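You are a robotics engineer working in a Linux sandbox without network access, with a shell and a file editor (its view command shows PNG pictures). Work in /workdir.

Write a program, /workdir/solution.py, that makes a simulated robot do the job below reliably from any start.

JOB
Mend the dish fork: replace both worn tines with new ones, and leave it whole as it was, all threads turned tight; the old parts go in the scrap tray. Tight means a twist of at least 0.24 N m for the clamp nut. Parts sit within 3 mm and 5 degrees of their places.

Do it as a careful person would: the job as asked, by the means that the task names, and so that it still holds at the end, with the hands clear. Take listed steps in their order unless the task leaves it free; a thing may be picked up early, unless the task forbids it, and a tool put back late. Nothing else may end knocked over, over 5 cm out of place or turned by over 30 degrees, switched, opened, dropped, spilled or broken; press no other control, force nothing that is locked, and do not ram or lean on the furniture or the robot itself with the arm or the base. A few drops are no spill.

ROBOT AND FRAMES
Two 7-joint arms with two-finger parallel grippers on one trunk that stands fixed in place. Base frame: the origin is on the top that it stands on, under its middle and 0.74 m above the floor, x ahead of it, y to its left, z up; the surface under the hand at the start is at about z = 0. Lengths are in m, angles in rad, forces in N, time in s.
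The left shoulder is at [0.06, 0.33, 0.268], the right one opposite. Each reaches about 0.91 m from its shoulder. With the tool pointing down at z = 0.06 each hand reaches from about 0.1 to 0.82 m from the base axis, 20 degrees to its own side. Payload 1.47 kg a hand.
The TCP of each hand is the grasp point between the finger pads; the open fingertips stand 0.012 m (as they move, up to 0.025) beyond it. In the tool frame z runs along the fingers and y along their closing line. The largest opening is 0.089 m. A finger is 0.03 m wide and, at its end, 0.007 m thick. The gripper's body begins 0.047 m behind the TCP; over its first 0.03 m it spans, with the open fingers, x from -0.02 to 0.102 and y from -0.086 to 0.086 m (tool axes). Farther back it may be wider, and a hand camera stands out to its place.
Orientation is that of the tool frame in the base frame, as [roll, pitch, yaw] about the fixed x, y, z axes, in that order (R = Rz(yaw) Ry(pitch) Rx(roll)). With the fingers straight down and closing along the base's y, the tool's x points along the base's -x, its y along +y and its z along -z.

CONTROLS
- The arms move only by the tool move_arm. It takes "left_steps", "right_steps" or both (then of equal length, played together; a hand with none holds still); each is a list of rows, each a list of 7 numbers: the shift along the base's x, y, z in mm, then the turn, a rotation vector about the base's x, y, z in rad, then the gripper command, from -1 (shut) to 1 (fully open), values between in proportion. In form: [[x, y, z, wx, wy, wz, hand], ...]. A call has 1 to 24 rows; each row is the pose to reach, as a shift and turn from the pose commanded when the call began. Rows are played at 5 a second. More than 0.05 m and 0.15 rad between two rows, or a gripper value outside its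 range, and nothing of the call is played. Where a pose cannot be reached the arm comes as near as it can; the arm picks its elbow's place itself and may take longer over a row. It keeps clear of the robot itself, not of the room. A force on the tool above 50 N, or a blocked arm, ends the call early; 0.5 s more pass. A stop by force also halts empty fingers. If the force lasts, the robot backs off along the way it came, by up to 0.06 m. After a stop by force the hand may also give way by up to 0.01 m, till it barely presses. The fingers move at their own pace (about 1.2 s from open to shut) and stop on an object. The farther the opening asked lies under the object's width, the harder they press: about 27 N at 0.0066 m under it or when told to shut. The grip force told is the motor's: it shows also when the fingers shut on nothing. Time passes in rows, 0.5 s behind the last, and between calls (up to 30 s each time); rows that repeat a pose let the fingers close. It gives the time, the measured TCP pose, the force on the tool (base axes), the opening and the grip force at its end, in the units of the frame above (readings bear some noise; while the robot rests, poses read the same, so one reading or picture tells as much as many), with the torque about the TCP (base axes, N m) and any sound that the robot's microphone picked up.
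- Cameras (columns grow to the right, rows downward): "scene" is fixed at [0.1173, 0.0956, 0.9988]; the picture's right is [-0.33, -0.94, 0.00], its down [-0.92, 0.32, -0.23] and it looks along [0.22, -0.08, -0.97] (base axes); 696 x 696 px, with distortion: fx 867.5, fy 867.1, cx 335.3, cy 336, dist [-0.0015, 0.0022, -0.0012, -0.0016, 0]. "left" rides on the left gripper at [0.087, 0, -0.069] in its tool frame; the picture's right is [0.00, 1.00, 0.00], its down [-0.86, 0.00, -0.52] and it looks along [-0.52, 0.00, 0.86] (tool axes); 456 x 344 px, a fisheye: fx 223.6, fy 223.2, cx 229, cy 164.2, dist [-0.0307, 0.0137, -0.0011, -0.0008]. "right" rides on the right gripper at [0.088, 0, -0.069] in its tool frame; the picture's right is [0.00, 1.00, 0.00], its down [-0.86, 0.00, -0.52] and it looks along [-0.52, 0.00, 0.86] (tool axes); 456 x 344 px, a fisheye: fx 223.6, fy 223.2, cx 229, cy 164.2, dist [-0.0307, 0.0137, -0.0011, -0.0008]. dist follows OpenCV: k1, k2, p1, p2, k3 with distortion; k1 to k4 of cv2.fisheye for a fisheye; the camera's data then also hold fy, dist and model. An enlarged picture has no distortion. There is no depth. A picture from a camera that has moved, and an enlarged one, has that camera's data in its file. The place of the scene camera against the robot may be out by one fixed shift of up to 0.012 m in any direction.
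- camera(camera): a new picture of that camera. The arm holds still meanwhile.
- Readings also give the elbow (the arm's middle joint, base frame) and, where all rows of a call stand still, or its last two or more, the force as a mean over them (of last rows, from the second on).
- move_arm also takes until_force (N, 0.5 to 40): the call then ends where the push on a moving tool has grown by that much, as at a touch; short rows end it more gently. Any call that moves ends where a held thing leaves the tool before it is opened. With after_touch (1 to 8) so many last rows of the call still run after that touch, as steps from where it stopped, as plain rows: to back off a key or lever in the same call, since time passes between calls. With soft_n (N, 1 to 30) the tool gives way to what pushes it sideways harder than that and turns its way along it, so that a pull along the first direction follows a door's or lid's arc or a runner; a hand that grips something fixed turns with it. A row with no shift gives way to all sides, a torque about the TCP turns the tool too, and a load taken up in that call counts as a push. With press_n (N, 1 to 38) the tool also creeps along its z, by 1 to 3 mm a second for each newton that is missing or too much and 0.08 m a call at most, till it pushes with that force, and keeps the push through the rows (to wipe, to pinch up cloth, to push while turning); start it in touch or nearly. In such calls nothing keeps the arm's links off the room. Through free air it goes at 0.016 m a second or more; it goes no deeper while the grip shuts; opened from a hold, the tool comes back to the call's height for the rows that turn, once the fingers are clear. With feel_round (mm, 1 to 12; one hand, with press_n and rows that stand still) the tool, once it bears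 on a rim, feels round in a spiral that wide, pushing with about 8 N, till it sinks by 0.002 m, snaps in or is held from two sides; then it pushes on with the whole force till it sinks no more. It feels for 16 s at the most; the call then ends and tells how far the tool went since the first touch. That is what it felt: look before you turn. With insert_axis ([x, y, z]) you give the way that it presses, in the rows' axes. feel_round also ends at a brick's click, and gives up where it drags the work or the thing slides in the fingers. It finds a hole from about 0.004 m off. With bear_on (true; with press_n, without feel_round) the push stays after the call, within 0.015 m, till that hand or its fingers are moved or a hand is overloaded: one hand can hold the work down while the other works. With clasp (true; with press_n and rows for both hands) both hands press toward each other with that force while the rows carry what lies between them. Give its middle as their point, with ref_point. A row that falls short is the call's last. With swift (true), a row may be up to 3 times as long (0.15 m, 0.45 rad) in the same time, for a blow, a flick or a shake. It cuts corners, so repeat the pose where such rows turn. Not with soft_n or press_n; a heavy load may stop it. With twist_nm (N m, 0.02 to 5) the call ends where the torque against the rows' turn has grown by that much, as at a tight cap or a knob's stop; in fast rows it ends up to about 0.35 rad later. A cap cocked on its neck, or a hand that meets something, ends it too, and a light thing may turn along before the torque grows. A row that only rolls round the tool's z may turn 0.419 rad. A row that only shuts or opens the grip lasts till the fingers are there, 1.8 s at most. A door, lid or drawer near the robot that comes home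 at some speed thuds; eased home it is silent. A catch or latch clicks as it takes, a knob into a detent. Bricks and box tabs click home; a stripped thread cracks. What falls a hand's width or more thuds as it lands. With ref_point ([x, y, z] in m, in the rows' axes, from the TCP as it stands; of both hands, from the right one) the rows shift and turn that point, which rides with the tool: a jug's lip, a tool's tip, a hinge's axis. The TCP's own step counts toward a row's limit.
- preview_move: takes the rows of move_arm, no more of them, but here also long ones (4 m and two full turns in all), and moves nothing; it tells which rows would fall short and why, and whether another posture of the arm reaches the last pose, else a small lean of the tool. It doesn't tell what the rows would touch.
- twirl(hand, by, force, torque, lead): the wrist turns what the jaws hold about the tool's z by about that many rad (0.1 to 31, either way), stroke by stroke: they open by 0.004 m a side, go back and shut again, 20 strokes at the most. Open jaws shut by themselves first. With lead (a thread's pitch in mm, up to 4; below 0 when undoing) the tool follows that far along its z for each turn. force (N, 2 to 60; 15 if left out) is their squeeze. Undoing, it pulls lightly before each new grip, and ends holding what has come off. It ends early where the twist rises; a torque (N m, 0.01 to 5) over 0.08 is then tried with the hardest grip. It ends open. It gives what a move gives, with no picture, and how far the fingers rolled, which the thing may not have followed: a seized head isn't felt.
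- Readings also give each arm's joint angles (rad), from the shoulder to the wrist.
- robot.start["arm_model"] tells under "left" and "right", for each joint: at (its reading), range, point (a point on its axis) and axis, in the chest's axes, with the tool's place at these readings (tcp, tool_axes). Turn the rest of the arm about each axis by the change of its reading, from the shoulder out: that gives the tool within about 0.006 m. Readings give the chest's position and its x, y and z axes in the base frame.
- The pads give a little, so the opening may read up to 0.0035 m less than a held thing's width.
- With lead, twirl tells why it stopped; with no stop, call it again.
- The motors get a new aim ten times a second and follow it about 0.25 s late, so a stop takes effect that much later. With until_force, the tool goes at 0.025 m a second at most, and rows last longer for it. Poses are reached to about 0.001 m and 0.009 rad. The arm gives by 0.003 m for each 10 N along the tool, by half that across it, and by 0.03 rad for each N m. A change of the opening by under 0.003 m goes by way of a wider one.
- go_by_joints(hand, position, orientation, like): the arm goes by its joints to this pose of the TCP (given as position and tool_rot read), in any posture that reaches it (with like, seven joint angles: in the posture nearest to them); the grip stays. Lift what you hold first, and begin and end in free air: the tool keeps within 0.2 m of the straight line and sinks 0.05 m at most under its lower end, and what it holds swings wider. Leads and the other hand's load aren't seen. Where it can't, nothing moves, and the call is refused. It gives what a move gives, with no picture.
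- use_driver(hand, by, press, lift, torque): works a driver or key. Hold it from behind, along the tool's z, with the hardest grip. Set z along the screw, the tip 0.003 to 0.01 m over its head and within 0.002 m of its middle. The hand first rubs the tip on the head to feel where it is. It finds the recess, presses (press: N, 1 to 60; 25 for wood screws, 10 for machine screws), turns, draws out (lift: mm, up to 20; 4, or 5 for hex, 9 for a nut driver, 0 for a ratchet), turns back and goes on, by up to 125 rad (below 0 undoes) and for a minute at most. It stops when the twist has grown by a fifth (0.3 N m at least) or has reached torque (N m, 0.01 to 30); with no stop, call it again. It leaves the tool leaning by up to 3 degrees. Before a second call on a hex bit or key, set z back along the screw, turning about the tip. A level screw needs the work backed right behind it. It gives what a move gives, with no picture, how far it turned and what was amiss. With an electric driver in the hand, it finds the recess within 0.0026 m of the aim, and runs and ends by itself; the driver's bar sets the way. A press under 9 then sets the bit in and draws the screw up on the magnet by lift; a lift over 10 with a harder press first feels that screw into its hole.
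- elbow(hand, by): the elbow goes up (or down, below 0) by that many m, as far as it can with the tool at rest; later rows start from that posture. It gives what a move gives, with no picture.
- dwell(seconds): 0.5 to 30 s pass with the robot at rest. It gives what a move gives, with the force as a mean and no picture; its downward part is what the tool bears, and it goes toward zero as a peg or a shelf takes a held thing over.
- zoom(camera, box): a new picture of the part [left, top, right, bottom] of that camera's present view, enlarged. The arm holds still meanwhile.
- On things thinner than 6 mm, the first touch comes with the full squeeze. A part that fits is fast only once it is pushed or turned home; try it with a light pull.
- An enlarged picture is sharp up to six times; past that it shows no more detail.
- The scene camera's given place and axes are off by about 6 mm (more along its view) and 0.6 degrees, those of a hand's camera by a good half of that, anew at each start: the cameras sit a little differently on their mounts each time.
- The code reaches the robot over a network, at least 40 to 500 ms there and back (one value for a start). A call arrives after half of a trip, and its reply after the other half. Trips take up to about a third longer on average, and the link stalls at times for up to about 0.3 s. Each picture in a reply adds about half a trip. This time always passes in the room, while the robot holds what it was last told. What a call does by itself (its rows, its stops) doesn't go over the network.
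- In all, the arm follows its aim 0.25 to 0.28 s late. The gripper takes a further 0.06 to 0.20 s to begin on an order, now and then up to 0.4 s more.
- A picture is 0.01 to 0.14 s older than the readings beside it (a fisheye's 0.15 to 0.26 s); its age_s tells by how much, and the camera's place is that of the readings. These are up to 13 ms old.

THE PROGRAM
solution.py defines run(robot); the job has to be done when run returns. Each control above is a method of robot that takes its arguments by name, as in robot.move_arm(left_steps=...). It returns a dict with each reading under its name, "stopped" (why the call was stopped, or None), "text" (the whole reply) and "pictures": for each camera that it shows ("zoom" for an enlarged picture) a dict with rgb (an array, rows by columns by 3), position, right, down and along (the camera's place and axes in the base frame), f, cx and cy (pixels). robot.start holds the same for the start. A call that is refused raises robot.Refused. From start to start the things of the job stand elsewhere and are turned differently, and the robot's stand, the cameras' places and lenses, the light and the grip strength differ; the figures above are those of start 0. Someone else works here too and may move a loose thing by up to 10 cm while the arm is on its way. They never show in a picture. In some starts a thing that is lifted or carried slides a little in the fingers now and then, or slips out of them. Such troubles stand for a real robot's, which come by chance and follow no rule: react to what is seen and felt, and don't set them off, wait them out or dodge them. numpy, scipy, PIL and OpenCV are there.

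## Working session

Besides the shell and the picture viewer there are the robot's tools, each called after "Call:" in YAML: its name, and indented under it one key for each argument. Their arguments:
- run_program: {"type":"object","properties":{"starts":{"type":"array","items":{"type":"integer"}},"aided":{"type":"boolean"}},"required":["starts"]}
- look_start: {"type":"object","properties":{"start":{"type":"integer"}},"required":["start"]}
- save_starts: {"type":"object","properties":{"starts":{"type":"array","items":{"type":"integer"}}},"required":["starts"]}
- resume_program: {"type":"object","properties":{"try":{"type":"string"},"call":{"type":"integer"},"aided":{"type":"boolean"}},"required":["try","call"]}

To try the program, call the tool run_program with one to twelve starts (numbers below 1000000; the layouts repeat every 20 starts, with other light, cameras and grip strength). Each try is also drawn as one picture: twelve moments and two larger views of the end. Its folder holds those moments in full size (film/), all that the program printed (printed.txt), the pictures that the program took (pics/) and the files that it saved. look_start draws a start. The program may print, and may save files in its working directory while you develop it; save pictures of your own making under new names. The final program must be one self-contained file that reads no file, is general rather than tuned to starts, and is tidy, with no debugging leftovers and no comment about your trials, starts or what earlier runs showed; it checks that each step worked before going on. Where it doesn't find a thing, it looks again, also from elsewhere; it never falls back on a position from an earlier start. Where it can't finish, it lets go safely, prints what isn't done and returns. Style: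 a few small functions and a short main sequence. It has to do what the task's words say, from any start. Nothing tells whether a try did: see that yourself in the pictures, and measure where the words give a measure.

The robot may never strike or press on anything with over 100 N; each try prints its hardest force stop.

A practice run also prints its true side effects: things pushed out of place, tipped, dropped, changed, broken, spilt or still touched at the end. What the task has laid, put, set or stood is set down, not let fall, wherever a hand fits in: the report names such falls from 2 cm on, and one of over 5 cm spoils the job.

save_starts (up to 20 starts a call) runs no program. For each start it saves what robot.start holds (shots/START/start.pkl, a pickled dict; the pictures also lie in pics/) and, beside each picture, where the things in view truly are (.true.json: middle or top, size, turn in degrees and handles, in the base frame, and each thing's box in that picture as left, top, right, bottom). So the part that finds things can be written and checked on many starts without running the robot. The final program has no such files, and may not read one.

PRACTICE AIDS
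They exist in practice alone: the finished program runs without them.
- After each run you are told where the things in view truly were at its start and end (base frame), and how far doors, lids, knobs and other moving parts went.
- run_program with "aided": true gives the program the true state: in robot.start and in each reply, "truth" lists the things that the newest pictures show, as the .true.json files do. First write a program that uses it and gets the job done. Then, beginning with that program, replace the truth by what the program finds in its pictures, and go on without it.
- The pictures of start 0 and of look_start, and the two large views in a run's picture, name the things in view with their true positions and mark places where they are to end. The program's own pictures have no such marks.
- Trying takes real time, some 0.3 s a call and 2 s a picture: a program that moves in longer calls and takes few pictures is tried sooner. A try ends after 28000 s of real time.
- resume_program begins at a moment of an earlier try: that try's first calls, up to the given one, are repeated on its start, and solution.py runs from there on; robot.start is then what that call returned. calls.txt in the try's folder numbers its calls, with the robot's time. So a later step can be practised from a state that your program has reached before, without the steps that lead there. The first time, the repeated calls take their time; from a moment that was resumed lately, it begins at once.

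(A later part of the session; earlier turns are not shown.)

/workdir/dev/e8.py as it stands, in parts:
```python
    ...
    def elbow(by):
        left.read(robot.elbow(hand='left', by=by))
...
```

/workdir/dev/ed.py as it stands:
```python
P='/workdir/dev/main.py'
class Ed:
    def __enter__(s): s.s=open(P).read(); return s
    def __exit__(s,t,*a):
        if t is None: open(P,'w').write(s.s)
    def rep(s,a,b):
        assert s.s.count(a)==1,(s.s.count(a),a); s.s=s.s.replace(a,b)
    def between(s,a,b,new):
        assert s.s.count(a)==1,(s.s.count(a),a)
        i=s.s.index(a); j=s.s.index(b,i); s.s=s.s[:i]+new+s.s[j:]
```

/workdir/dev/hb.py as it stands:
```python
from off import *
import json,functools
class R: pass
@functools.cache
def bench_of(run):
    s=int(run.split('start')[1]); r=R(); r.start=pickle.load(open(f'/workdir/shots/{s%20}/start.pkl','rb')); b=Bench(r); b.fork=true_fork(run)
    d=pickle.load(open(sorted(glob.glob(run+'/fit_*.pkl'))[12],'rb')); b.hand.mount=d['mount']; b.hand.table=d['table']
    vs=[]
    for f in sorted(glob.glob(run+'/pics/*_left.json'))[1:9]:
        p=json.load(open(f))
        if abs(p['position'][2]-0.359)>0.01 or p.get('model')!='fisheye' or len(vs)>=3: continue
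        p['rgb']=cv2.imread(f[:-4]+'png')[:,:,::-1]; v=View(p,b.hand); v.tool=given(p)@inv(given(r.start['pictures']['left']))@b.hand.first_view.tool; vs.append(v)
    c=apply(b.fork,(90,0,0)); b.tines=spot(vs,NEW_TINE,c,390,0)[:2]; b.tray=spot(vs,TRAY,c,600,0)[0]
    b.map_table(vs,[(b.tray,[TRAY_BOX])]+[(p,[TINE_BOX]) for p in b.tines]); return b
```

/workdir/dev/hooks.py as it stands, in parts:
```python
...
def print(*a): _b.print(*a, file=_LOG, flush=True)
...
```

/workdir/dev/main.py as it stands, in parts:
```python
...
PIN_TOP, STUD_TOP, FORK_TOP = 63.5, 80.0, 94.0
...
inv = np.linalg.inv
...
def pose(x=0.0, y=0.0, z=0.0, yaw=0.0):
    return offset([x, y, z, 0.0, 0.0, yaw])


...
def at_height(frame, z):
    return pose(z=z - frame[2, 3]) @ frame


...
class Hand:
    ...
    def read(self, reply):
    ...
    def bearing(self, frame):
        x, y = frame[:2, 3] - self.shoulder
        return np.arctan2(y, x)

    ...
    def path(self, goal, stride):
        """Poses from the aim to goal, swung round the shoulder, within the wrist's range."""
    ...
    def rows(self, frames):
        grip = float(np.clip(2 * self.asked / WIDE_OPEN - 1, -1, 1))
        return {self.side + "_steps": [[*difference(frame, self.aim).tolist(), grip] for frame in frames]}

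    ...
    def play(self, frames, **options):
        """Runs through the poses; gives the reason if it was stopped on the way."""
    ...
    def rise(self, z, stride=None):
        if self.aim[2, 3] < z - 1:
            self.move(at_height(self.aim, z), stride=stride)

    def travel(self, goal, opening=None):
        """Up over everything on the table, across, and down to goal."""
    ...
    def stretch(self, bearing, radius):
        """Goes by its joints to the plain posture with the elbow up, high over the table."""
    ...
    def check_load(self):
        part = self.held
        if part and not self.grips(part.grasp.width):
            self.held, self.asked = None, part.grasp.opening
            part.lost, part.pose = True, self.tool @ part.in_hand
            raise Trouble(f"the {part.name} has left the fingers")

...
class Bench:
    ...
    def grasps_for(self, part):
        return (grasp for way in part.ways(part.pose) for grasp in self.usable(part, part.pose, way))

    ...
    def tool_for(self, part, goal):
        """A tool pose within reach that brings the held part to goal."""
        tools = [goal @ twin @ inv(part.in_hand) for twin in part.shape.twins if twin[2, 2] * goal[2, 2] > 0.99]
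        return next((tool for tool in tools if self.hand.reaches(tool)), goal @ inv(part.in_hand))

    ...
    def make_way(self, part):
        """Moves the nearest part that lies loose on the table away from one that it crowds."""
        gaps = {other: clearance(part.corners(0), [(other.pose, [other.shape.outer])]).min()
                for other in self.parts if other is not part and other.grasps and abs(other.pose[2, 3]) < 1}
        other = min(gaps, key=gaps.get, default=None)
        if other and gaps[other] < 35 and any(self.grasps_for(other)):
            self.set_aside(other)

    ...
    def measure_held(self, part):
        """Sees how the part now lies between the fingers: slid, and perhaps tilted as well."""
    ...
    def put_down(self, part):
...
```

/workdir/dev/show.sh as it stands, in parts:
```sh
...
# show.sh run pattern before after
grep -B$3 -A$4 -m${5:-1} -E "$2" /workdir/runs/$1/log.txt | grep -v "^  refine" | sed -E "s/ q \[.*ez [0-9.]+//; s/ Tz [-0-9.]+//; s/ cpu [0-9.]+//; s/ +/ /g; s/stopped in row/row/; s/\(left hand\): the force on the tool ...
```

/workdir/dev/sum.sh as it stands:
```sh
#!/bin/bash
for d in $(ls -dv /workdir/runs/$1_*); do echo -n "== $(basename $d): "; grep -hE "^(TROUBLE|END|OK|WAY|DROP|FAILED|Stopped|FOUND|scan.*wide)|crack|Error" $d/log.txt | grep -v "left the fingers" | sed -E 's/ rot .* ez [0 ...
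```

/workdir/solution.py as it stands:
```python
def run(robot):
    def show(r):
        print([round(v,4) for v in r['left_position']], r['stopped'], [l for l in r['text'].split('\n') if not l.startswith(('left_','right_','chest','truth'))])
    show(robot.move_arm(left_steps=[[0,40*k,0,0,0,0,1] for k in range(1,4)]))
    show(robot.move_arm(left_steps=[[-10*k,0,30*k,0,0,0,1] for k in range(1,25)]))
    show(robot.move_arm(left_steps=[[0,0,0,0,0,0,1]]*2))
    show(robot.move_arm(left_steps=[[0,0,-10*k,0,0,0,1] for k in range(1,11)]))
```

```bash
cd /workdir; grep -h "move l.*out of reach" runs/02[3-7]_*/log.txt | grep -oE "short by [0-9.]+ m and [0-9.]+" | sort | uniq -c | sort -k4 | head -8; grep -c "move l.*out of reach" runs/02[3-7]_*/log.txt | grep -v ":0"; cd dev; cat > /tmp/p.py <<'E'
from ed import Ed
with Ed() as e:
    e.rep("TRIES = 8\n","TRIES = 10\n")
    e.rep('''        self.robot, self.side, self.held, self.skyline, self.snapped = robot, side, None, FORK_TOP, True
''','''        self.robot, self.side, self.held, self.skyline = robot, side, None, FORK_TOP
        self.snapped, self.cramped = True, False
''')
    e.rep('''            stopped = self.read(self.robot.move_arm(**self.rows(batch), **options))
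''','''            reply = self.robot.move_arm(**self.rows(batch), **options)
            stopped = self.read(reply)
            if "out of reach" in reply["text"]:
                stopped, self.cramped = "out of reach", True
''')
    e.rep('''        """Puts right an arm that has rolled far round above or below its elbow."""
        if abs(self.joints[2]) > 1.45 or abs(self.joints[4]) > 2.0:
            self.rise(350)
            self.stretch(np.clip(self.bearing(self.aim), -1.0, 0.5), 400)
''','''        """Puts right an arm that has come to its limits, or rolled far round above or below its elbow."""
        if self.cramped or abs(self.joints[2]) > 1.45 or abs(self.joints[4]) > 2.0:
            self.play(self.path(at_height(self.aim, 350), 22.0))
            self.stretch(np.clip(self.bearing(self.aim), -1.0, 0.5), 400)
''')
    e.rep('''            self.aim = self.tool
        self.check_load()

    def unwind''','''            self.aim, self.cramped = self.tool, False
        self.check_load()

    def unwind''')
    e.rep('''        hand = self.hand
        hand.travel(self.tool_for(part, pose(z=entry + 22) @ goal))
        self.measure_held(part)
        tool = self.tool_for(part, goal)
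''','''        hand, tool = self.hand, self.tool_for(part, goal)
        goal = tool @ part.in_hand
        hand.travel(pose(z=entry + 22) @ tool)
        self.measure_held(part)
        tool = goal @ inv(part.in_hand)
''')
    e.rep("part.pose, part.misses = tool @ part.in_hand, 0","part.pose, part.misses = goal, 0")
    e.rep('''            if not any(self.grasps_for(part)):
                self.make_way(part)
''','''            if part.misses > 1 or not any(self.grasps_for(part)):
                self.make_way(part)
''')
E
PYTHONPATH=. python /tmp/p.py; grep -n "def make_way" -A9 main.py
```

```text
      3 short by 0.001 m and 0.105
      1 short by 0.002 m and 0.052
      1 short by 0.002 m and 0.087
      2 short by 0.002 m and 0.105
      1 short by 0.002 m and 0.122
      2 short by 0.003 m and 0.105
      1 short by 0.004 m and 0.087
      1 short by 0.005 m and 0.087
runs/023_start7/log.txt:4
runs/027_start401/log.txt:2
runs/027_start403/log.txt:5
runs/027_start406/log.txt:10
1072:    def make_way(self, part):
1073-        """Moves the nearest part that lies loose on the table away from one that it crowds."""
1074-        gaps = {other: clearance(part.corners(0), [(other.pose, [other.shape.outer])]).min()
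1075-                for other in self.parts if other is not part and other.grasps and abs(other.pose[2, 3]) < 1}
1076-        other = min(gaps, key=gaps.get, default=None)
1077-        if other and gaps[other] < 35 and any(self.grasps_for(other)):
1078-            self.set_aside(other)
1079-
1080-    def approach(self, part):
1081-        """Hovers over the part's grasp until it is seen to lie right there."""
```

```bash
cd /workdir/dev; cat > /tmp/p.py <<'E'
from ed import Ed
with Ed() as e:
    e.rep('''        if other and gaps[other] < 35 and any(self.grasps_for(other)):
''','''        if other and gaps[other] < 35 and other.misses < 2 and any(self.grasps_for(other)):
''')
    e.rep('''        """Hovers over the part's grasp until it is seen to lie right there."""
''','''        """Hovers empty-handed over the part's grasp until it is seen to lie right there."""
        if self.hand.held:
            self.put_down(self.hand.held)
''')
E
PYTHONPATH=. python /tmp/p.py; cd ..; cat dev/main.py dev/hooks.py dev/slipper.py > solution.py; python -c "import ast;ast.parse(open('solution.py').read())"
```

```text
(no output)
```

Call:
run_program:
  starts: [421,422,423,426,427,429,431,434,435,438,439,420]
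  aided: true

```text
start 421: the program ran to its end; ended at 853 s after 217 calls; force stops 0; side effects: none; picture: runs/029_start421/film.png
truly, at the start (base frame, m): new tine middle [0.381, 0.01, 0.009], turned -70.0 degrees; new tine middle [0.463, 0.003, 0.009], turned -91.0 degrees; fork hood middle [0.296, -0.1, 0.065], turned -90.0 degrees; worn tine middle [0.27, -0.011, 0.053], turned -90.0 degrees; worn tine middle [0.322, -0.011, 0.053], turned -90.0 degrees; scrap tray top [0.303, 0.266, 0.004], turned -103.0 degrees; leaflet middle [0.619, 0.011, 0.133], turned -90.0 degrees; scrap tray middle [0.303, 0.266, 0.015], turned -103.0 degrees
truly, at the end (base frame, m): new tine middle [0.381, 0.01, 0.009], turned -70.0 degrees; new tine middle [0.463, 0.003, 0.009], turned -91.0 degrees; clamp plate middle [0.296, -0.1, 0.062], turned -90.0 degrees; clamp nut middle [0.224, -0.208, 0.009], turned 103.0 degrees; fork hood middle [0.156, -0.08, 0.028], turned -90.0 degrees; worn tine middle [0.27, -0.011, 0.053], turned -90.0 degrees; worn tine middle [0.322, -0.011, 0.053], turned -90.0 degrees; scrap tray top [0.303, 0.266, 0.004], turned -103.0 degrees; stop pin middle [0.361, -0.45, 0.011], turned 90.0 degrees; stop pin middle [0.416, -0.45, 0.011], turned 90.0 degrees; leaflet middle [0.619, 0.011, 0.133], turned -90.0 degrees; thumb nut middle [0.356, -0.51, 0.009], turned 90.0 degrees

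start 422: the program ran to its end; ended at 1253 s after 397 calls; force stops 0; side effects: none; picture: runs/029_start422/film.png
truly, at the start (base frame, m): new tine middle [0.294, 0.126, 0.009], turned -15.0 degrees; new tine middle [0.469, 0.073, 0.009], turned 100.0 degrees; fork hood middle [0.296, -0.1, 0.065], turned -90.0 degrees; worn tine middle [0.27, -0.011, 0.053], turned -90.0 degrees; worn tine middle [0.322, -0.011, 0.053], turned -90.0 degrees; scrap tray top [0.402, 0.289, 0.004], turned -83.0 degrees; leaflet middle [0.623, -0.05, 0.133], turned -90.0 degrees; scrap tray middle [0.402, 0.289, 0.015], turned -83.0 degrees
truly, at the end (base frame, m): new tine middle [0.27, -0.011, 0.053], turned -90.0 degrees; new tine middle [0.322, -0.011, 0.053], turned -90.0 degrees; clamp plate middle [0.296, -0.101, 0.062], turned -90.0 degrees; clamp nut middle [0.296, -0.1, 0.075], turned 125.0 degrees; fork hood middle [0.296, -0.1, 0.065], turned -90.0 degrees; worn tine middle [0.398, 0.31, 0.013], turned 7.0 degrees; worn tine middle [0.405, 0.266, 0.013], turned 7.0 degrees; leaflet middle [0.623, -0.05, 0.133], turned -90.0 degrees

start 423: the program ran to its end; ended at 845 s after 225 calls; force stops 0; side effects: none; picture: runs/029_start423/film.png
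truly, at the start (base frame, m): new tine middle [0.369, 0.033, 0.009], turned -88.0 degrees; new tine middle [0.434, 0.057, 0.009], turned -89.0 degrees; fork hood middle [0.296, -0.1, 0.065], turned -90.0 degrees; worn tine middle [0.27, -0.011, 0.053], turned -90.0 degrees; worn tine middle [0.322, -0.011, 0.053], turned -90.0 degrees; scrap tray top [0.327, 0.318, 0.004], turned -77.0 degrees; leaflet middle [0.588, -0.07, 0.133], turned -90.0 degrees; scrap tray middle [0.327, 0.318, 0.015], turned -77.0 degrees
truly, at the end (base frame, m): new tine middle [0.369, 0.033, 0.009], turned -88.0 degrees; new tine middle [0.434, 0.057, 0.009], turned -89.0 degrees; clamp plate middle [0.296, -0.1, 0.062], turned -90.0 degrees; clamp nut middle [0.262, -0.038, 0.014], turned 74.0 degrees; fork hood middle [0.156, 0.02, 0.028], turned -90.0 degrees; worn tine middle [0.27, -0.011, 0.053], turned -90.0 degrees; worn tine middle [0.322, -0.011, 0.053], turned -90.0 degrees; scrap tray top [0.327, 0.318, 0.004], turned -77.0 degrees; leaflet middle [0.588, -0.07, 0.133], turned -90.0 degrees; scrap tray middle [0.327, 0.318, 0.015], turned -77.0 degrees

start 426: the program ran to its end; ended at 1552 s after 885 calls; force stops 0; side effects: none; picture: runs/029_start426/film.png
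truly, at the start (base frame, m): new tine middle [0.367, 0.022, 0.009], turned -82.0 degrees; new tine middle [0.458, 0.048, 0.009], turned 109.0 degrees; fork hood middle [0.296, -0.1, 0.065], turned -90.0 degrees; worn tine middle [0.27, -0.011, 0.053], turned -90.0 degrees; worn tine middle [0.322, -0.011, 0.053], turned -90.0 degrees; scrap tray top [0.333, 0.254, 0.004], turned -97.0 degrees; leaflet middle [0.625, -0.03, 0.133], turned -90.0 degrees; scrap tray middle [0.333, 0.254, 0.015], turned -97.0 degrees; stop pin middle [0.416, -0.45, 0.011], turned 90.0 degrees; stop pin middle [0.361, -0.45, 0.011], turned 90.0 degrees; thumb nut middle [0.416, -0.51, 0.009], turned 90.0 degrees; thumb nut middle [0.356, -0.51, 0.009], turned 90.0 degrees
truly, at the end (base frame, m): new tine middle [0.27, -0.011, 0.053], turned -90.0 degrees; new tine middle [0.322, -0.012, 0.053], turned -90.0 degrees; clamp plate middle [0.296, -0.101, 0.062], turned -90.0 degrees; clamp nut middle [0.296, -0.1, 0.075], turned 31.0 degrees; fork hood middle [0.296, -0.1, 0.065], turned -90.0 degrees; worn tine middle [0.334, 0.275, 0.013], turned -8.0 degrees; worn tine middle [0.334, 0.232, 0.014], turned 173.0 degrees; scrap tray top [0.333, 0.254, 0.004], turned -97.0 degrees; leaflet middle [0.625, -0.03, 0.133], turned -90.0 degrees

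start 427: the program ran to its end; ended at 1069 s after 330 calls; force stops 0; side effects: none; picture: runs/029_start427/film.png
truly, at the start (base frame, m): new tine middle [0.446, 0.153, 0.009], turned -96.0 degrees; new tine middle [0.161, 0.037, 0.009], turned -75.0 degrees; fork hood middle [0.296, 0.0, 0.065], turned -90.0 degrees; worn tine middle [0.27, 0.089, 0.053], turned -90.0 degrees; worn tine middle [0.322, 0.089, 0.053], turned -90.0 degrees; scrap tray top [0.268, 0.397, 0.004], turned -103.0 degrees; stop pin middle [0.416, -0.35, 0.011], turned 90.0 degrees; thumb nut middle [0.416, -0.41, 0.009], turned 90.0 degrees; scrap tray middle [0.268, 0.397, 0.015], turned -103.0 degrees; stop pin middle [0.361, -0.35, 0.011], turned 90.0 degrees; stop bar middle [0.441, -0.5, 0.006], turned -2.0 degrees; thumb nut middle [0.356, -0.41, 0.009], turned 90.0 degrees; leaflet middle [0.62, 0.129, 0.133], turned -91.0 degrees; tag reader middle [0.356, -0.475, 0.008], turned -86.0 degrees; number tag middle [0.271, -0.46, 0.024], turned 0.0 degrees; tag holder middle [0.271, -0.46, 0.01], turned -90.0 degrees
truly, at the end (base frame, m): new tine middle [0.323, 0.088, 0.053], turned -90.0 degrees; new tine middle [0.271, 0.089, 0.053], turned -90.0 degrees; clamp plate middle [0.297, 0.0, 0.062], turned -90.0 degrees; fork hood middle [0.296, 0.0, 0.065], turned -90.0 degrees; worn tine middle [0.266, 0.375, 0.014], turned -13.0 degrees; worn tine middle [0.271, 0.419, 0.013], turned -13.0 degrees; scrap tray top [0.268, 0.397, 0.004], turned -103.0 degrees; leaflet middle [0.62, 0.129, 0.133], turned -91.0 degrees

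start 429: the program ran to its end; ended at 1165 s after 329 calls; force stops 0; side effects: none; picture: runs/029_start429/film.png
truly, at the start (base frame, m): new tine middle [0.159, 0.061, 0.009], turned -125.0 degrees; new tine middle [0.29, 0.201, 0.009], turned 0.0 degrees; fork hood middle [0.296, -0.05, 0.065], turned -90.0 degrees; worn tine middle [0.27, 0.039, 0.053], turned -90.0 degrees; worn tine middle [0.322, 0.039, 0.053], turned -90.0 degrees; scrap tray top [0.28, 0.351, 0.004], turned -112.0 degrees; stop pin middle [0.416, -0.4, 0.011], turned 90.0 degrees; stop pin middle [0.361, -0.4, 0.011], turned 90.0 degrees; thumb nut middle [0.416, -0.46, 0.009], turned 90.0 degrees; thumb nut middle [0.356, -0.46, 0.009], turned 90.0 degrees; scrap tray middle [0.28, 0.351, 0.015], turned -112.0 degrees; tag reader middle [0.356, -0.525, 0.008], turned -86.0 degrees; number tag middle [0.271, -0.51, 0.024], turned 0.0 degrees; stop bar middle [0.441, -0.55, 0.006], turned -2.0 degrees; tag holder middle [0.271, -0.51, 0.01], turned -90.0 degrees; yellow lane button middle [0.271, 0.604, 0.024], turned -90.0 degrees
truly, at the end (base frame, m): new tine middle [0.27, 0.039, 0.053], turned -90.0 degrees; new tine middle [0.323, 0.039, 0.053], turned -90.0 degrees; clamp plate middle [0.295, -0.05, 0.062], turned -90.0 degrees; clamp nut middle [0.296, -0.05, 0.075], turned -24.0 degrees; fork hood middle [0.296, -0.05, 0.065], turned -90.0 degrees; worn tine middle [0.282, 0.326, 0.014], turned 158.0 degrees; worn tine middle [0.286, 0.373, 0.013], turned -22.0 degrees; scrap tray top [0.28, 0.351, 0.004], turned -112.0 degrees; leaflet middle [0.625, 0.02, 0.133], turned -90.0 degrees

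start 431: the program ran to its end; ended at 826 s after 209 calls; force stops 0; side effects: none; picture: runs/029_start431/film.png
truly, at the start (base frame, m): new tine middle [0.397, -0.031, 0.009], turned 101.0 degrees; new tine middle [0.465, 0.024, 0.009], turned -86.0 degrees; fork hood middle [0.296, -0.1, 0.065], turned -90.0 degrees; worn tine middle [0.27, -0.011, 0.053], turned -90.0 degrees; worn tine middle [0.322, -0.011, 0.053], turned -90.0 degrees; scrap tray top [0.447, 0.256, 0.004], turned -90.0 degrees; leaflet middle [0.605, -0.1, 0.133], turned -90.0 degrees; stop pin middle [0.416, -0.45, 0.011], turned 90.0 degrees; stop pin middle [0.361, -0.45, 0.011], turned 90.0 degrees; scrap tray middle [0.447, 0.256, 0.015], turned -90.0 degrees; thumb nut middle [0.416, -0.51, 0.009], turned 90.0 degrees; thumb nut middle [0.356, -0.51, 0.009], turned 90.0 degrees
truly, at the end (base frame, m): new tine middle [0.397, -0.031, 0.009], turned 101.0 degrees; new tine middle [0.465, 0.024, 0.009], turned -86.0 degrees; clamp plate middle [0.296, -0.1, 0.062], turned -90.0 degrees; clamp nut middle [0.247, 0.08, 0.009], turned 91.0 degrees; fork hood middle [0.157, -0.079, 0.028], turned -90.0 degrees; worn tine middle [0.27, -0.011, 0.053], turned -90.0 degrees; worn tine middle [0.322, -0.011, 0.053], turned -90.0 degrees; leaflet middle [0.605, -0.1, 0.133], turned -90.0 degrees; scrap tray middle [0.447, 0.256, 0.015], turned -90.0 degrees

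start 434: the program ran to its end; ended at 1188 s after 439 calls; force stops 0; side effects: none; picture: runs/029_start434/film.png
truly, at the start (base frame, m): new tine middle [0.108, 0.139, 0.009], turned 113.0 degrees; new tine middle [0.419, 0.138, 0.009], turned -59.0 degrees; fork hood middle [0.296, 0.1, 0.065], turned -90.0 degrees; worn tine middle [0.27, 0.189, 0.053], turned -90.0 degrees; worn tine middle [0.322, 0.189, 0.053], turned -90.0 degrees; scrap tray top [0.341, 0.515, 0.004], turned -106.0 degrees; scrap tray middle [0.341, 0.515, 0.015], turned -106.0 degrees; leaflet middle [0.617, 0.177, 0.133], turned -90.0 degrees; yellow lane button middle [0.271, 0.754, 0.024], turned -90.0 degrees; stop pin middle [0.361, -0.25, 0.011], turned 90.0 degrees; stop pin middle [0.416, -0.25, 0.011], turned 90.0 degrees
truly, at the end (base frame, m): new tine middle [0.269, 0.19, 0.054], turned -90.0 degrees; new tine middle [0.322, 0.189, 0.053], turned -90.0 degrees; clamp nut middle [0.296, 0.1, 0.075], turned -146.0 degrees; fork hood middle [0.296, 0.1, 0.065], turned -90.0 degrees; worn tine middle [0.333, 0.495, 0.013], turned -16.0 degrees; worn tine middle [0.345, 0.538, 0.013], turned -16.0 degrees; scrap tray top [0.341, 0.516, 0.004], turned -106.0 degrees; leaflet middle [0.617, 0.177, 0.133], turned -90.0 degrees

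start 435: the program ran to its end; ended at 1100 s after 480 calls; force stops 0; side effects: none; picture: runs/029_start435/film.png
truly, at the start (base frame, m): new tine middle [0.409, 0.046, 0.009], turned 93.0 degrees; new tine middle [0.46, 0.02, 0.009], turned -89.0 degrees; fork hood middle [0.296, -0.1, 0.065], turned -90.0 degrees; worn tine middle [0.27, -0.011, 0.053], turned -90.0 degrees; worn tine middle [0.322, -0.011, 0.053], turned -90.0 degrees; scrap tray top [0.414, 0.301, 0.004], turned -103.0 degrees; leaflet middle [0.594, -0.112, 0.133], turned -91.0 degrees; scrap tray middle [0.414, 0.301, 0.015], turned -103.0 degrees; stop pin middle [0.416, -0.45, 0.011], turned 90.0 degrees; stop pin middle [0.361, -0.45, 0.011], turned 90.0 degrees; thumb nut middle [0.416, -0.51, 0.009], turned 90.0 degrees; thumb nut middle [0.356, -0.51, 0.009], turned 90.0 degrees
truly, at the end (base frame, m): new tine middle [0.395, 0.048, 0.009], turned 74.0 degrees; new tine middle [0.407, 0.014, 0.009], turned -107.0 degrees; clamp plate middle [0.296, -0.1, 0.062], turned -90.0 degrees; clamp nut middle [0.598, 0.2, 0.009], turned 165.0 degrees; fork hood middle [0.296, 0.161, 0.028], turned -90.0 degrees; worn tine middle [0.27, -0.011, 0.053], turned -90.0 degrees; worn tine middle [0.322, -0.011, 0.053], turned -90.0 degrees; scrap tray top [0.414, 0.301, 0.004], turned -103.0 degrees; leaflet middle [0.424, -0.334, 0.069], turned -106.0 degrees

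start 438: the program ran to its end; ended at 1573 s after 465 calls; force stops 0; side effects: none; picture: runs/029_start438/film.png
truly, at the start (base frame, m): new tine middle [0.382, -0.083, 0.009], turned -83.0 degrees; new tine middle [0.446, 0.016, 0.009], turned 94.0 degrees; fork hood middle [0.296, -0.1, 0.065], turned -90.0 degrees; worn tine middle [0.27, -0.011, 0.053], turned -90.0 degrees; worn tine middle [0.322, -0.011, 0.053], turned -90.0 degrees; scrap tray top [0.427, 0.288, 0.004], turned -90.0 degrees; scrap tray middle [0.427, 0.288, 0.015], turned -90.0 degrees; leaflet middle [0.625, -0.03, 0.133], turned -90.0 degrees
truly, at the end (base frame, m): new tine middle [0.271, -0.012, 0.053], turned -90.0 degrees; new tine middle [0.322, -0.011, 0.053], turned -90.0 degrees; clamp plate middle [0.296, -0.1, 0.062], turned -90.0 degrees; clamp nut middle [0.296, -0.1, 0.075], turned -142.0 degrees; fork hood middle [0.296, -0.1, 0.065], turned -90.0 degrees; worn tine middle [0.428, 0.31, 0.013], turned 0.0 degrees; worn tine middle [0.427, 0.266, 0.013], turned 0.0 degrees; leaflet middle [0.625, -0.03, 0.133], turned -90.0 degrees

start 439: the program ran to its end; ended at 878 s after 277 calls; force stops 0; side effects: none; picture: runs/029_start439/film.png
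truly, at the start (base frame, m): new tine middle [0.384, 0.066, 0.009], turned 109.0 degrees; new tine middle [0.46, 0.039, 0.009], turned -88.0 degrees; fork hood middle [0.296, -0.1, 0.065], turned -90.0 degrees; worn tine middle [0.27, -0.011, 0.053], turned -90.0 degrees; worn tine middle [0.322, -0.011, 0.053], turned -90.0 degrees; scrap tray top [0.331, 0.311, 0.004], turned -83.0 degrees; leaflet middle [0.603, -0.047, 0.133], turned -87.0 degrees; scrap tray middle [0.331, 0.311, 0.015], turned -83.0 degrees; stop pin middle [0.361, -0.45, 0.011], turned 90.0 degrees; stop pin middle [0.416, -0.45, 0.011], turned 90.0 degrees
truly, at the end (base frame, m): new tine middle [0.269, -0.011, 0.053], turned -90.0 degrees; new tine middle [0.322, -0.01, 0.053], turned -90.0 degrees; clamp plate middle [0.297, -0.1, 0.062], turned -90.0 degrees; clamp nut middle [0.296, -0.1, 0.075], turned -145.0 degrees; fork hood middle [0.296, -0.1, 0.065], turned -90.0 degrees; worn tine middle [0.328, 0.332, 0.013], turned 7.0 degrees; worn tine middle [0.332, 0.288, 0.013], turned 7.0 degrees; scrap tray top [0.331, 0.311, 0.004], turned -83.0 degrees; leaflet middle [0.603, -0.047, 0.133], turned -87.0 degrees

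start 420: the program ran to its end; ended at 794 s after 214 calls; force stops 0; side effects: none; picture: runs/029_start420/film.png
truly, at the start (base frame, m): new tine middle [0.381, 0.048, 0.009], turned -82.0 degrees; new tine middle [0.437, 0.018, 0.009], turned 87.0 degrees; fork hood middle [0.296, -0.1, 0.065], turned -90.0 degrees; worn tine middle [0.27, -0.011, 0.053], turned -90.0 degrees; worn tine middle [0.322, -0.011, 0.053], turned -90.0 degrees; scrap tray top [0.356, 0.259, 0.004], turned -86.0 degrees; scrap tray middle [0.356, 0.259, 0.015], turned -86.0 degrees; leaflet middle [0.625, -0.03, 0.133], turned -90.0 degrees
truly, at the end (base frame, m): new tine middle [0.381, 0.048, 0.009], turned -82.0 degrees; new tine middle [0.437, 0.018, 0.009], turned 87.0 degrees; clamp plate middle [0.296, -0.1, 0.062], turned -90.0 degrees; clamp nut middle [0.2, 0.21, 0.009], turned -2.0 degrees; fork hood middle [0.156, -0.08, 0.028], turned -90.0 degrees; worn tine middle [0.27, -0.011, 0.053], turned -90.0 degrees; worn tine middle [0.322, -0.011, 0.053], turned -90.0 degrees; scrap tray top [0.356, 0.259, 0.004], turned -86.0 degrees; scrap tray middle [0.356, 0.259, 0.015], turned -86.0 degrees
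```

```bash
cd /workdir; dev/sum.sh 029 48 | sed -E 's/ true [0-9]+ e[01]\|/|/g; s/ s0\.[0-9]+//g; s/ tilt 0\|/|/g' | cut -c1-1000
```

```text
== 029_start420: DROP nut [281 -88 123]|w20|w22|w24|F 25 [199 210 8] tilt 179|T 26 no room to grasp nut|F 27 [200 209 9] tilt 180|T 28 no room to grasp nut|F 29 [199 209 9] tilt 180|T 30 no room to grasp nut|F 31 [200 209 9] tilt 180|T 32 no room to grasp nut|F 33 [199 210 9] tilt 180|T 34 no room to grasp nut|F 35 [200 209 9] tilt 180|T 36 no room to grasp nut|F 37 [199 210 8] tilt 180|T 38 no room to grasp nut|F 39 [200 210 9] tilt 180|T 40 no room to grasp nut|F 41 [199 210 8] tilt 179|T 42 no room to grasp nut|Stopped: no room to grasp nut Not done: set nut |END 794 real 1491|
== 029_start421: DROP nut [222 -33 124]|w20|w22|w24|w26|F 27 [223 -207 8] tilt 179|T 28 no room to grasp nut|F 29 [224 -208 9] tilt 180|T 30 no room to grasp nut|F 31 [223 -208 9] tilt 180|T 32 no room to grasp nut|F 33 [223 -208 8] tilt 180|T 34 no room to grasp nut|F 35 [224 -208 9] tilt 180|T 36 no room to grasp nut|F 37 [223 -208 8] tilt 179|T 38 no room to grasp nut|F 39 [223 -208 8] tilt 179|T 40 no room to grasp nut|F 41 [223 -208 9] tilt 180|T 42 no room to grasp nut|F 43 [223 -208 8] tilt 179|T 44 no room to grasp nut|Stopped: no room to grasp nut Not done: set nut |END 853 real 1641|
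== 029_start422: DROP hood [156 -82 55]|F 15 [156 -82 28]|T 17 fingers met something on way to hood|F 18 [152 -20 29] tilt 1|ok|DROP new tine [360 11 123]|F 54 [367 9 35] tilt 164|WAY|F 57 [324 160 8]|ok|DROP clamp plate [354 -104 123]|w67|F 68 [448 -72 5]|ok|F 74 [388 -34 10]|ok|ok|END 1253 real 1886|
== 029_start423: DROP hood [157 -82 54]|F 15 [128 -72 29]|DROP nut [306 -63 124]|w23|w25|w27|w29|w31|w33|w35|T 37 nut was not found|Stopped: nut was not found Not done: set nut asi|END 844 real 1522|
== 029_start426: DROP nut [248 -60 123]|F 19 [219 -70 9] tilt 180|WAY|WAY|WAY|WAY|DROP worn tine [344 63 124]|F 56 [365 67 20] tilt 90|WAY|ok|ok|ok|ok|DROP hood [204 -92 141]|F 93 [175 -78 28] tilt 90|WAY|WAY|DROP hood [417 -61 99]|F 104 [393 -60 28] tilt 90|WAY|WAY|ok|END 1552 real 2629|
== 029_start427: DROP hood [296 -1 79]|F 15 [296 0 67]|DROP clamp plate [295 1 79]|F 26 [297 0 62]|DROP worn tine [269 365 122]|F 41 [291 386 28] tilt 90|WAY|ok|DROP new tine [445 154 37]|F 58 [446 153 8]|ok|DROP clamp plate [336 260 125]|F 67 [333 260 6]|ok|ok|ok|END 1069 real 1609|
== 029_start429: DROP nut [175 -49 37]|F 19 [157 -34 9]|T 21 fingers missed nut|w23|F 24 [127 -102 9]|DROP worn tine [268 39 122]|F 43 [295 32 55] tilt 90|WAY|ok|ok|ok|ok|ok|END 1165 real 1739|
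== 029_start431: DROP nut [220 -31 124]|w20|F 21 [215 50 9]|T 23 fingers missed nut|w25|F 26 [173 122 9]|DROP nut [190 89 124]|F 29 [247 80 9]|T 30 no room to grasp nut|F 31 [247 80 9]|T 32 no room to grasp nut|F 33 [247 80 9]|T 34 no room to grasp nut|F 35 [247 80 9]|T 36 no room to grasp nut|F 37 [247 80 9]|T 38 no room to grasp nut|F 39 [247 80 9]|T 40 no room to grasp nut|F 41 [247 80 9]|T 42 no room to grasp nut|Stopped: no room to grasp nut Not done: set nut |END 826 real 1513|
== 029_start434: DROP hood [307 -20 142]|w16|F 17 [296 -171 28] tilt 90|WAY|WAY|DROP worn tine [376 387 122]|F 41 [379 354 18] tilt 10|DROP new tine [320 189 94]|F 59 [321 189 54]|ok|ok|ok|DROP nut [415 -21 26]|F 78 [416 -21 10] tilt 1|DROP nut [417 -21 28]|F 81 [419 -20 10]|ok|ok|END 1188 real 1846|
== 029_start435: DROP hood [157 -81 142]|F 15 [164 -154 28] tilt 90|WAY|WAY|WAY|DROP hood [295 160 142]|F 30 [338 146 29]|DROP new tine [410 47 78]|F 34 [338 147 29]|WAY|T 48 left hand did not arrive (None)|F 49 [296 -100 63]|T 51 left hand did not arrive (None)|F 52 [296 -100 63]|T 54 fingers met something on way to clamp plate|F 55 [296 -100 63]|T 57 fingers met something on way to clamp plate|F 58 [296 -100 63]|T 60 fingers met something on way to clamp plate|F 61 [296 -100 63]|T 63 fingers met something on way to clamp plate|F 64 [296 -100 63]|T 66 fingers met something on way to clamp plate|F 67 [296 -100 62]|T 69 fingers met something on way to clamp plate|F 70 [296 -100 62]|T 72 fingers met something on way to clamp plate|F 73 [296 -100 63]|T 75 fingers met something on way to clamp plate|Stopped: fingers met something on way to clamp p|END 1100 real 1802|
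== 029_start438: DROP hood [156 -79 141]|w16|F 17 [188 139 28] tilt 90|WAY|WAY|T 23 left hand did not arrive (out of reach)|DROP hood [346 66 143]|F 29 [384 40 33] tilt 6|DROP hood [394 66 147]|F 32 [391 56 28]|DROP nut [337 -82 123]|F 39 [329 -82 76]|DROP clamp plate [37 -165 126]|F 46 [44 -91 5]|WAY|ok|ok|ok|ok|ok|END 1573 real 2335|
== 029_start439: DROP worn tine [330 292 123]|F 28 [334 292 12]|ok|ok|ok|ok|ok|END 878 real 1302|
```

```bash
cd /workdir; for r in 019 020 021 022 023 024 025 026; do n=$(ls -d runs/${r}_* | wc -l); d=$(grep -l "^DROP" runs/${r}_*/log.txt 2>/dev/null | wc -l); echo "$r tries $n injected $d: $(grep -h 'left the fingers' runs/${r}_*/log.txt | sed -E 's/TROUBLE [0-9]+ the //; s/ has left.*//' | sort | uniq -c | tr -s ' ' | tr '\n' ',')"; done; awk '/^DROP hood \[295/{f=1} f' runs/029_start435/log.txt | awk '/TROUBLE 51/{exit} 1' | grep -v "refine" | sed -E "s/ q \[.*ez [0-9.]+//; s/ Tz [-0-9.]+//; s/ cpu [0-9.]+//; s/ +/ /g; s/stopped in row/row/; s/\(left hand\): the force on the tool changed/touch/; s/move l //; s/-0\.000/0/g; s/0\.000/0/g; s/ d \[.*//" | grep -v "elbo" | cut -c1-140 | head -70
```

```text
019 tries 12 injected 12:  4 clamp plate, 6 hood, 10 new tine, 3 nut, 7 worn tine,
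020 tries 1 injected 0: 
021 tries 6 injected 5:  2 new tine,
022 tries 6 injected 0: 
023 tries 6 injected 6:  1 FAILED the new tine, 5 new tine,
024 tries 12 injected 0:  3 clamp plate, 4 new tine, 2 worn tine,
025 tries 12 injected 0:  1 hood, 2 worn tine,
026 tries 12 injected 0:  1 hood, 1 new tine,
DROP hood [295. 160. 142.]
TROUBLE 29 the hood has left the fingers
 #144 298s [293.3 159.7 197.3] rot -0.006 -0.002 -0.002 o 72.6 g 0 F [0.0, 0.0, 1.0] {'until_force': 15} 
set_aside hood [sim 298 real 509]
search hood [sim 298 real 509]
 #145 302s [260.4 99.8 210.2] rot 0.004 -0.001 -2.199 o 88.7 g 0 F [0.3, -0.3, 0.4] 
 #147 306s [359.4 120.2 208.9] rot 0.002 0 -0.623 o 88.7 g 0 F [-1.1, -0.3, -0.5] 
 #149 309s [339.7 219.9 208.6] rot -0.001 0.002 0.948 o 88.7 g 0 F [0.3, 0.4, 0.0] 
 #151 314s [299.2 78.5 210.2] rot -0.001 0.005 -1.417 o 88.7 g 0 F [0.0, 0.0, 1.3] 
scan 30 close HOOD [338. 147. 29.]
FOUND 30 [338. 146. 29.] tilt 0 s0.89 true 0 e1
set_aside new tine [sim 314 real 574]
 #153 335s [412.2 24.7 137.7] rot -0.004 0.002 -1.520 o 33.3 g 0 F [-0.1, 0.5, 0.3] 
 #154 336s [412.4 24.7 85.7] rot -0.001 0 -1.520 o 33.3 g 0 F [-0.2, 0.9, 0.2] 
 fit 31 NEW_TINE (414.2,-43.1,0.0 yaw 93.1 up [0. 0. 1.]) share 0.57
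 fit 32 NEW_TINE (404.4,134.8,0.0 yaw -86.8 up [0. 0. 1.]) share 0.80
close_on new tine [sim 336 real 594]
 #156 339s [412.6 24.8 139.6] rot -0.001 -0.002 -1.520 o 33.3 g 0 F [0.7, 0.4, -1.0] 
 #157 344s [407.7 63.6 138.4] rot 0.002 -0.002 1.501 o 33.3 g 0 F [0.0, -0.6, 0.0] 
 #158 345s [407.9 65.2 138.6] rot 0.002 -0.002 1.626 o 33.3 g 0 F [0.7, 0.1, -0.5] 
 #159 347s [405.8 65.3 86.5] rot 0.004 -0.002 1.626 o 33.3 g 0 F [0.2, 0.3, 0.0] 
 #160 349s [407.4 65.2 46.4] rot 0.002 -0.002 1.626 o 33.3 g 0 F [-0.4, -0.6, 0.1] {'until_force': 12} 
 #161 350s [407.5 65.2 46.6] rot 0.002 -0.002 1.626 o 33.3 g 0 F [0.2, 0.2, -0.6] {'until_force': 12} 
 #162 351s [408.2 65.6 46.6] rot 0.002 -0.002 1.626 o 33.3 g 0 F [-0.3, 0.4, -0.4] {'until_force': 12} 
 #163 352s [407.9 64.2 46.5] rot 0.002 -0.002 1.625 o 33.3 g 0 F [0.5, 0.2, -0.2] {'until_force': 12} 
 #164 354s [408.1 64.4 47.1] rot -0.002 0.005 1.625 o 33.3 g 0 F [0.6, 0.4, 0.7] {'until_force': 12} 
 #165 355s [408. 65.4 25.6] rot -0.002 0.005 1.626 o 33.3 g 0 F [0.6, 0.8, 0.3] {'until_force': 5} 
 #166 357s [408.1 65.3 25.9] rot -0.002 0.005 1.626 o 20.0 g 25 F [0.1, 0.2, 0.0] 
 #167 359s [408.5 64.6 54.4] rot -0.002 0.005 1.626 o 20.0 g 24 F [0.4, 0.2, 0.0] 
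set_down new tine [sim 359 real 655]
 #168 375s [408.5 66.8 95.8] rot -0.002 0.005 1.626 o 27.2 g 0 F [-0.2, 0.6, 0.0] 
 #169 377s [408.4 66.7 95.7] rot -0.002 0.005 1.626 o 27.2 g 0 F [0.4, -0.2, -0.3] 
DROP new tine [410. 47. 78.]
TROUBLE 33 the new tine has left the fingers
 #172 379s [408.8 65.3 127.6] rot -0.002 0.005 1.626 o 33.2 g 0 F [0.0, 0.3, 0.6] {'until_force': 15} 
set_aside hood [sim 379 real 673]
search hood [sim 379 real 673]
 #173 380s [409.1 66. 139.8] rot -0.002 0.005 1.626 o 33.2 g 0 F [-0.1, 0.1, 1.0] 
 #174 385s [319.8 73.4 197. ] rot 0.007 -0.003 -1.397 o 88.7 g 0 F [0.6, -0.3, -0.1] 
 #175 388s [300.3 77.3 211.6] rot 0.001 -0.002 -2.157 o 88.7 g 0 F [-0.8, -0.7, 0.3] 
 #177 391s [399.2 98.4 210.2] rot 0.002 0 -0.583 o 88.7 g 0 F [0.0, 0.3, -0.4] 
 #179 395s [379.3 199.9 210.9] rot 0 -0.002 0.990 o 88.7 g 0 F [-0.1, 0.1, 0.2] 
 #181 400s [360.2 80. 209.5] rot -0.002 0.004 -1.374 o 88.7 g 0 F [-0.5, 0.2, 0.0] 
scan 34 close HOOD [337. 147. 29.]
FOUND 34 [338. 147. 29.] tilt 0 s0.86 true 0 e1
 #183 422s [337.4 146.2 138.9] rot -0.009 -0.005 -0.307 o 61.0 g 0 F [0.6, 0.1, -0.1] 
 #184 423s [338.6 146.3 107.4] rot -0.004 0.002 -0.309 o 61.0 g 0 F [0.3, 0.0, -0.1] 
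 fit 35 HOOD (337.9,146.3,0.8 yaw 72.4 up [-0.01 -0. 1. ]) share 0.99
close_on hood [sim 423 real 750]
 #186 425s [337.9 147.3 88.5] rot -0.004 0 -0.309 o 61.0 g 0 F [-0.1, -1.4, 0.2] {'until_force': 12} 
 #187 428s [337.6 147.8 48.9] rot -0.004 0.002 -0.309 o 61.0 g 0 F [-0.3, -0.3, 0.4] {'until_force': 5} 
 #188 429s [337.6 147.8 49.1] rot -0.004 0 -0.309 o 55.2 g 25 F [0.2, -0.4, 0.3] 
WAY hood up [-0. -0. 1.] to [0. 0. 1.] tool [ 0. 0. -1.]
 #189 432s [337.7 148.3 76.9] rot -0.004 0 -0.309 o 55.2 g 25 F [0.3, -0.4, -1.2] 
set_down hood [sim 432 real 790]
 #190 442s [340.6 147.6 164.4] rot -0.004 -0.003 -0.309 o 55.2 g 24 F [-0.8, 0.4, -1.5] 
 #191 444s [295.1 160.4 160.9] rot 0 -0.002 -0.004 o 55.2 g 25 F [0.4, -0.2, -1.2] 
 #192 445s [295.3 160.1 75.6] rot 0.004 0.002 0.003 o 55.2 g 24 F [-0.1, 0.5, 0.8] 
 fit 36 HOOD (295.6,160.2,26.6 yaw 90.0 up [0. 0. 1.]) share 0.94
 fit 37 HOOD (295.6,160.4,26.6 yaw 90.0 up [0.01 0. 1. ]) share 0.94
 #194 448s [295.2 159.6 58.3] rot 0.005 0.002 0.003 o 55.2 g 25 F [0.3, 0.3, -1.1] {'until_force': 12} 
 #195 449s [296.3 160.2 58.4] rot 0.004 0.002 0.003 o 55.2 g 25 F [-0.8, 0.0, -0.1] {'until_force': 12} 
 #196 450s [294.6 160.4 57.8] rot 0.004 0.002 0.003 o 55.2 g 25 F [-0.7, 0.5, -1.1] {'until_force': 12} 
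 #197 451s [295.7 160.8 57.9] rot 0.004 0.002 0.003 o 55.2 g 25 F [-0.1, 0.2, 0.2] {'until_force': 12} 
 #198 452s [295.3 159.6 57.7] rot 0.004 0.002 0.003 o 55.2 g 25 F [-0.4, 0.6, -0.8] {'until_force': 12} 
 #199 454s [295.5 159.3 49.2] rot -0.002 -0.002 0.004 o 55.2 g 24 F [0.1, 0.7, 0.9] {'until_force': 4.0} ['row 6 touch ']
 down hood short 0.2
 #200 456s [295.5 159.3 49.2] rot -0.002 0 0.004 o 61.0 g 0 F [-0.2, 0.5, -0.1] 
 #201 457s [295.6 158.9 110.2] rot -0.004 -0.002 0.004 o 61.0 g 0 F [-0.1, -0.1, 0.1] 
 fit 38 HOOD (295.9,159.4,-0.0 yaw 90.1 up [-0. 0. 1.]) share 1.00grep: runs/020_*/log.txt: No such file or directory
```

```bash
cd /workdir; cat dev/mc.py; python - <<'E'
import cv2,numpy as np,glob
fs=sorted(glob.glob('runs/029_start435/trouble_*_scene.jpg'))
print(fs[:6])
ims=[cv2.resize(cv2.imread(f),(400,400)) for f in fs[1:5]]
cv2.imwrite('tmp/a.jpg',np.hstack(ims))
E
```

```text
from hb import *
import time,collections
rng=np.random.default_rng(1); tot=collections.Counter()
def take(b,p):
    g=b.choose_grasp(p); p.grasp=g; p.in_hand=inv(g.tool); b.hand.held=p; return g
def put(b,p):
    if p.grasp.end_over: p.found_at(b.free_place(p,p.shape.lying(FACES[2]),lambda g:[])); b.hand.held=None; return
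    goal=b.free_place(p,p.shape.lying(FACES[2]) if p.grasp.lay is None else p.grasp.lay,lambda g:[b.tool_for(p,g)]); p.found_at(b.tool_for(p,goal)@p.in_hand); b.hand.held=None
    if p.grasp.lay is not None: p.found_at(goal@inv(p.grasp.lay)@p.shape.lying(face_up(p.grasp.lay)))
Hand.can_lean=lambda s,t:True
for run in sys.argv[2:]:
    b=bench_of('../runs/'+run); f=b.fork
    b.find_fork=b.measure_fork=b.spare.park=lambda:None; b.survey=lambda:(b.tines,b.tray)
    plan(b); hood,nut,plate,w1,w2,n1,n2,tray=b.parts; t0=time.time()
    for p in (hood,nut,plate): take(b,p); put(b,p)
    print(run,[(p.middle[:2].round().tolist(),round(b.hand.radius(p.pose))) for p in (hood,nut,plate)],'%.0fs'%(time.time()-t0),flush=True)
    for k in range(int(sys.argv[1])):
        p=[hood,nut,plate,n1][k%4]; keep=p.pose
        ups={hood:[2,0,0,1,5],nut:[2,5,0],plate:[2],n1:[2,2,1,5]}[p]
        while True:
            up=FACES[rng.choice(ups)]; s=rng.random(); c=s*p.middle[:2]+(1-s)*(apply(f,(89,0,0))[:2] if p is n1 else f[:2,3])+rng.normal(size=2)*45
            T=pose(*c,0,rng.uniform(-np.pi,np.pi) if p is not n1 else heading(f)+rng.normal()*0.5)@p.shape.lying(up); pts=apply(T,box_points(p.shape.outer,8))
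            if clearance(pts,b.solids(p)+[(tray.pose,[TRAY_BOX])]).min()>1 and b.room(pts*[1,1,0]).min()>0: break
        p.found_at(T); n=0
        try:
            while take(b,p).lay is not None and n<6: put(b,p); n+=1
            tot[p.name,'ok' if n<6 else 'loop']+=1
        except Trouble as e:
            tot[p.name,'fail']+=1; print('   ',e,'step',n,'up',face_up(p.pose),p.middle.round(),'rel',apply(inv(f),p.middle).round(),'yaw %.0f'%np.degrees(heading(T@inv(p.shape.lying(up)))),'gap %.0f'%clearance(pts,b.solids(p)).min(),flush=True)
        b.hand.held=None; p.pose=keep
print(sorted(tot.items()))
['runs/029_start435/trouble_014_scene.jpg', 'runs/029_start435/trouble_029_scene.jpg', 'runs/029_start435/trouble_033_scene.jpg', 'runs/029_start435/trouble_048_scene.jpg', 'runs/029_start435/trouble_051_scene.jpg', 'runs/029_start435/trouble_054_scene.jpg']
```

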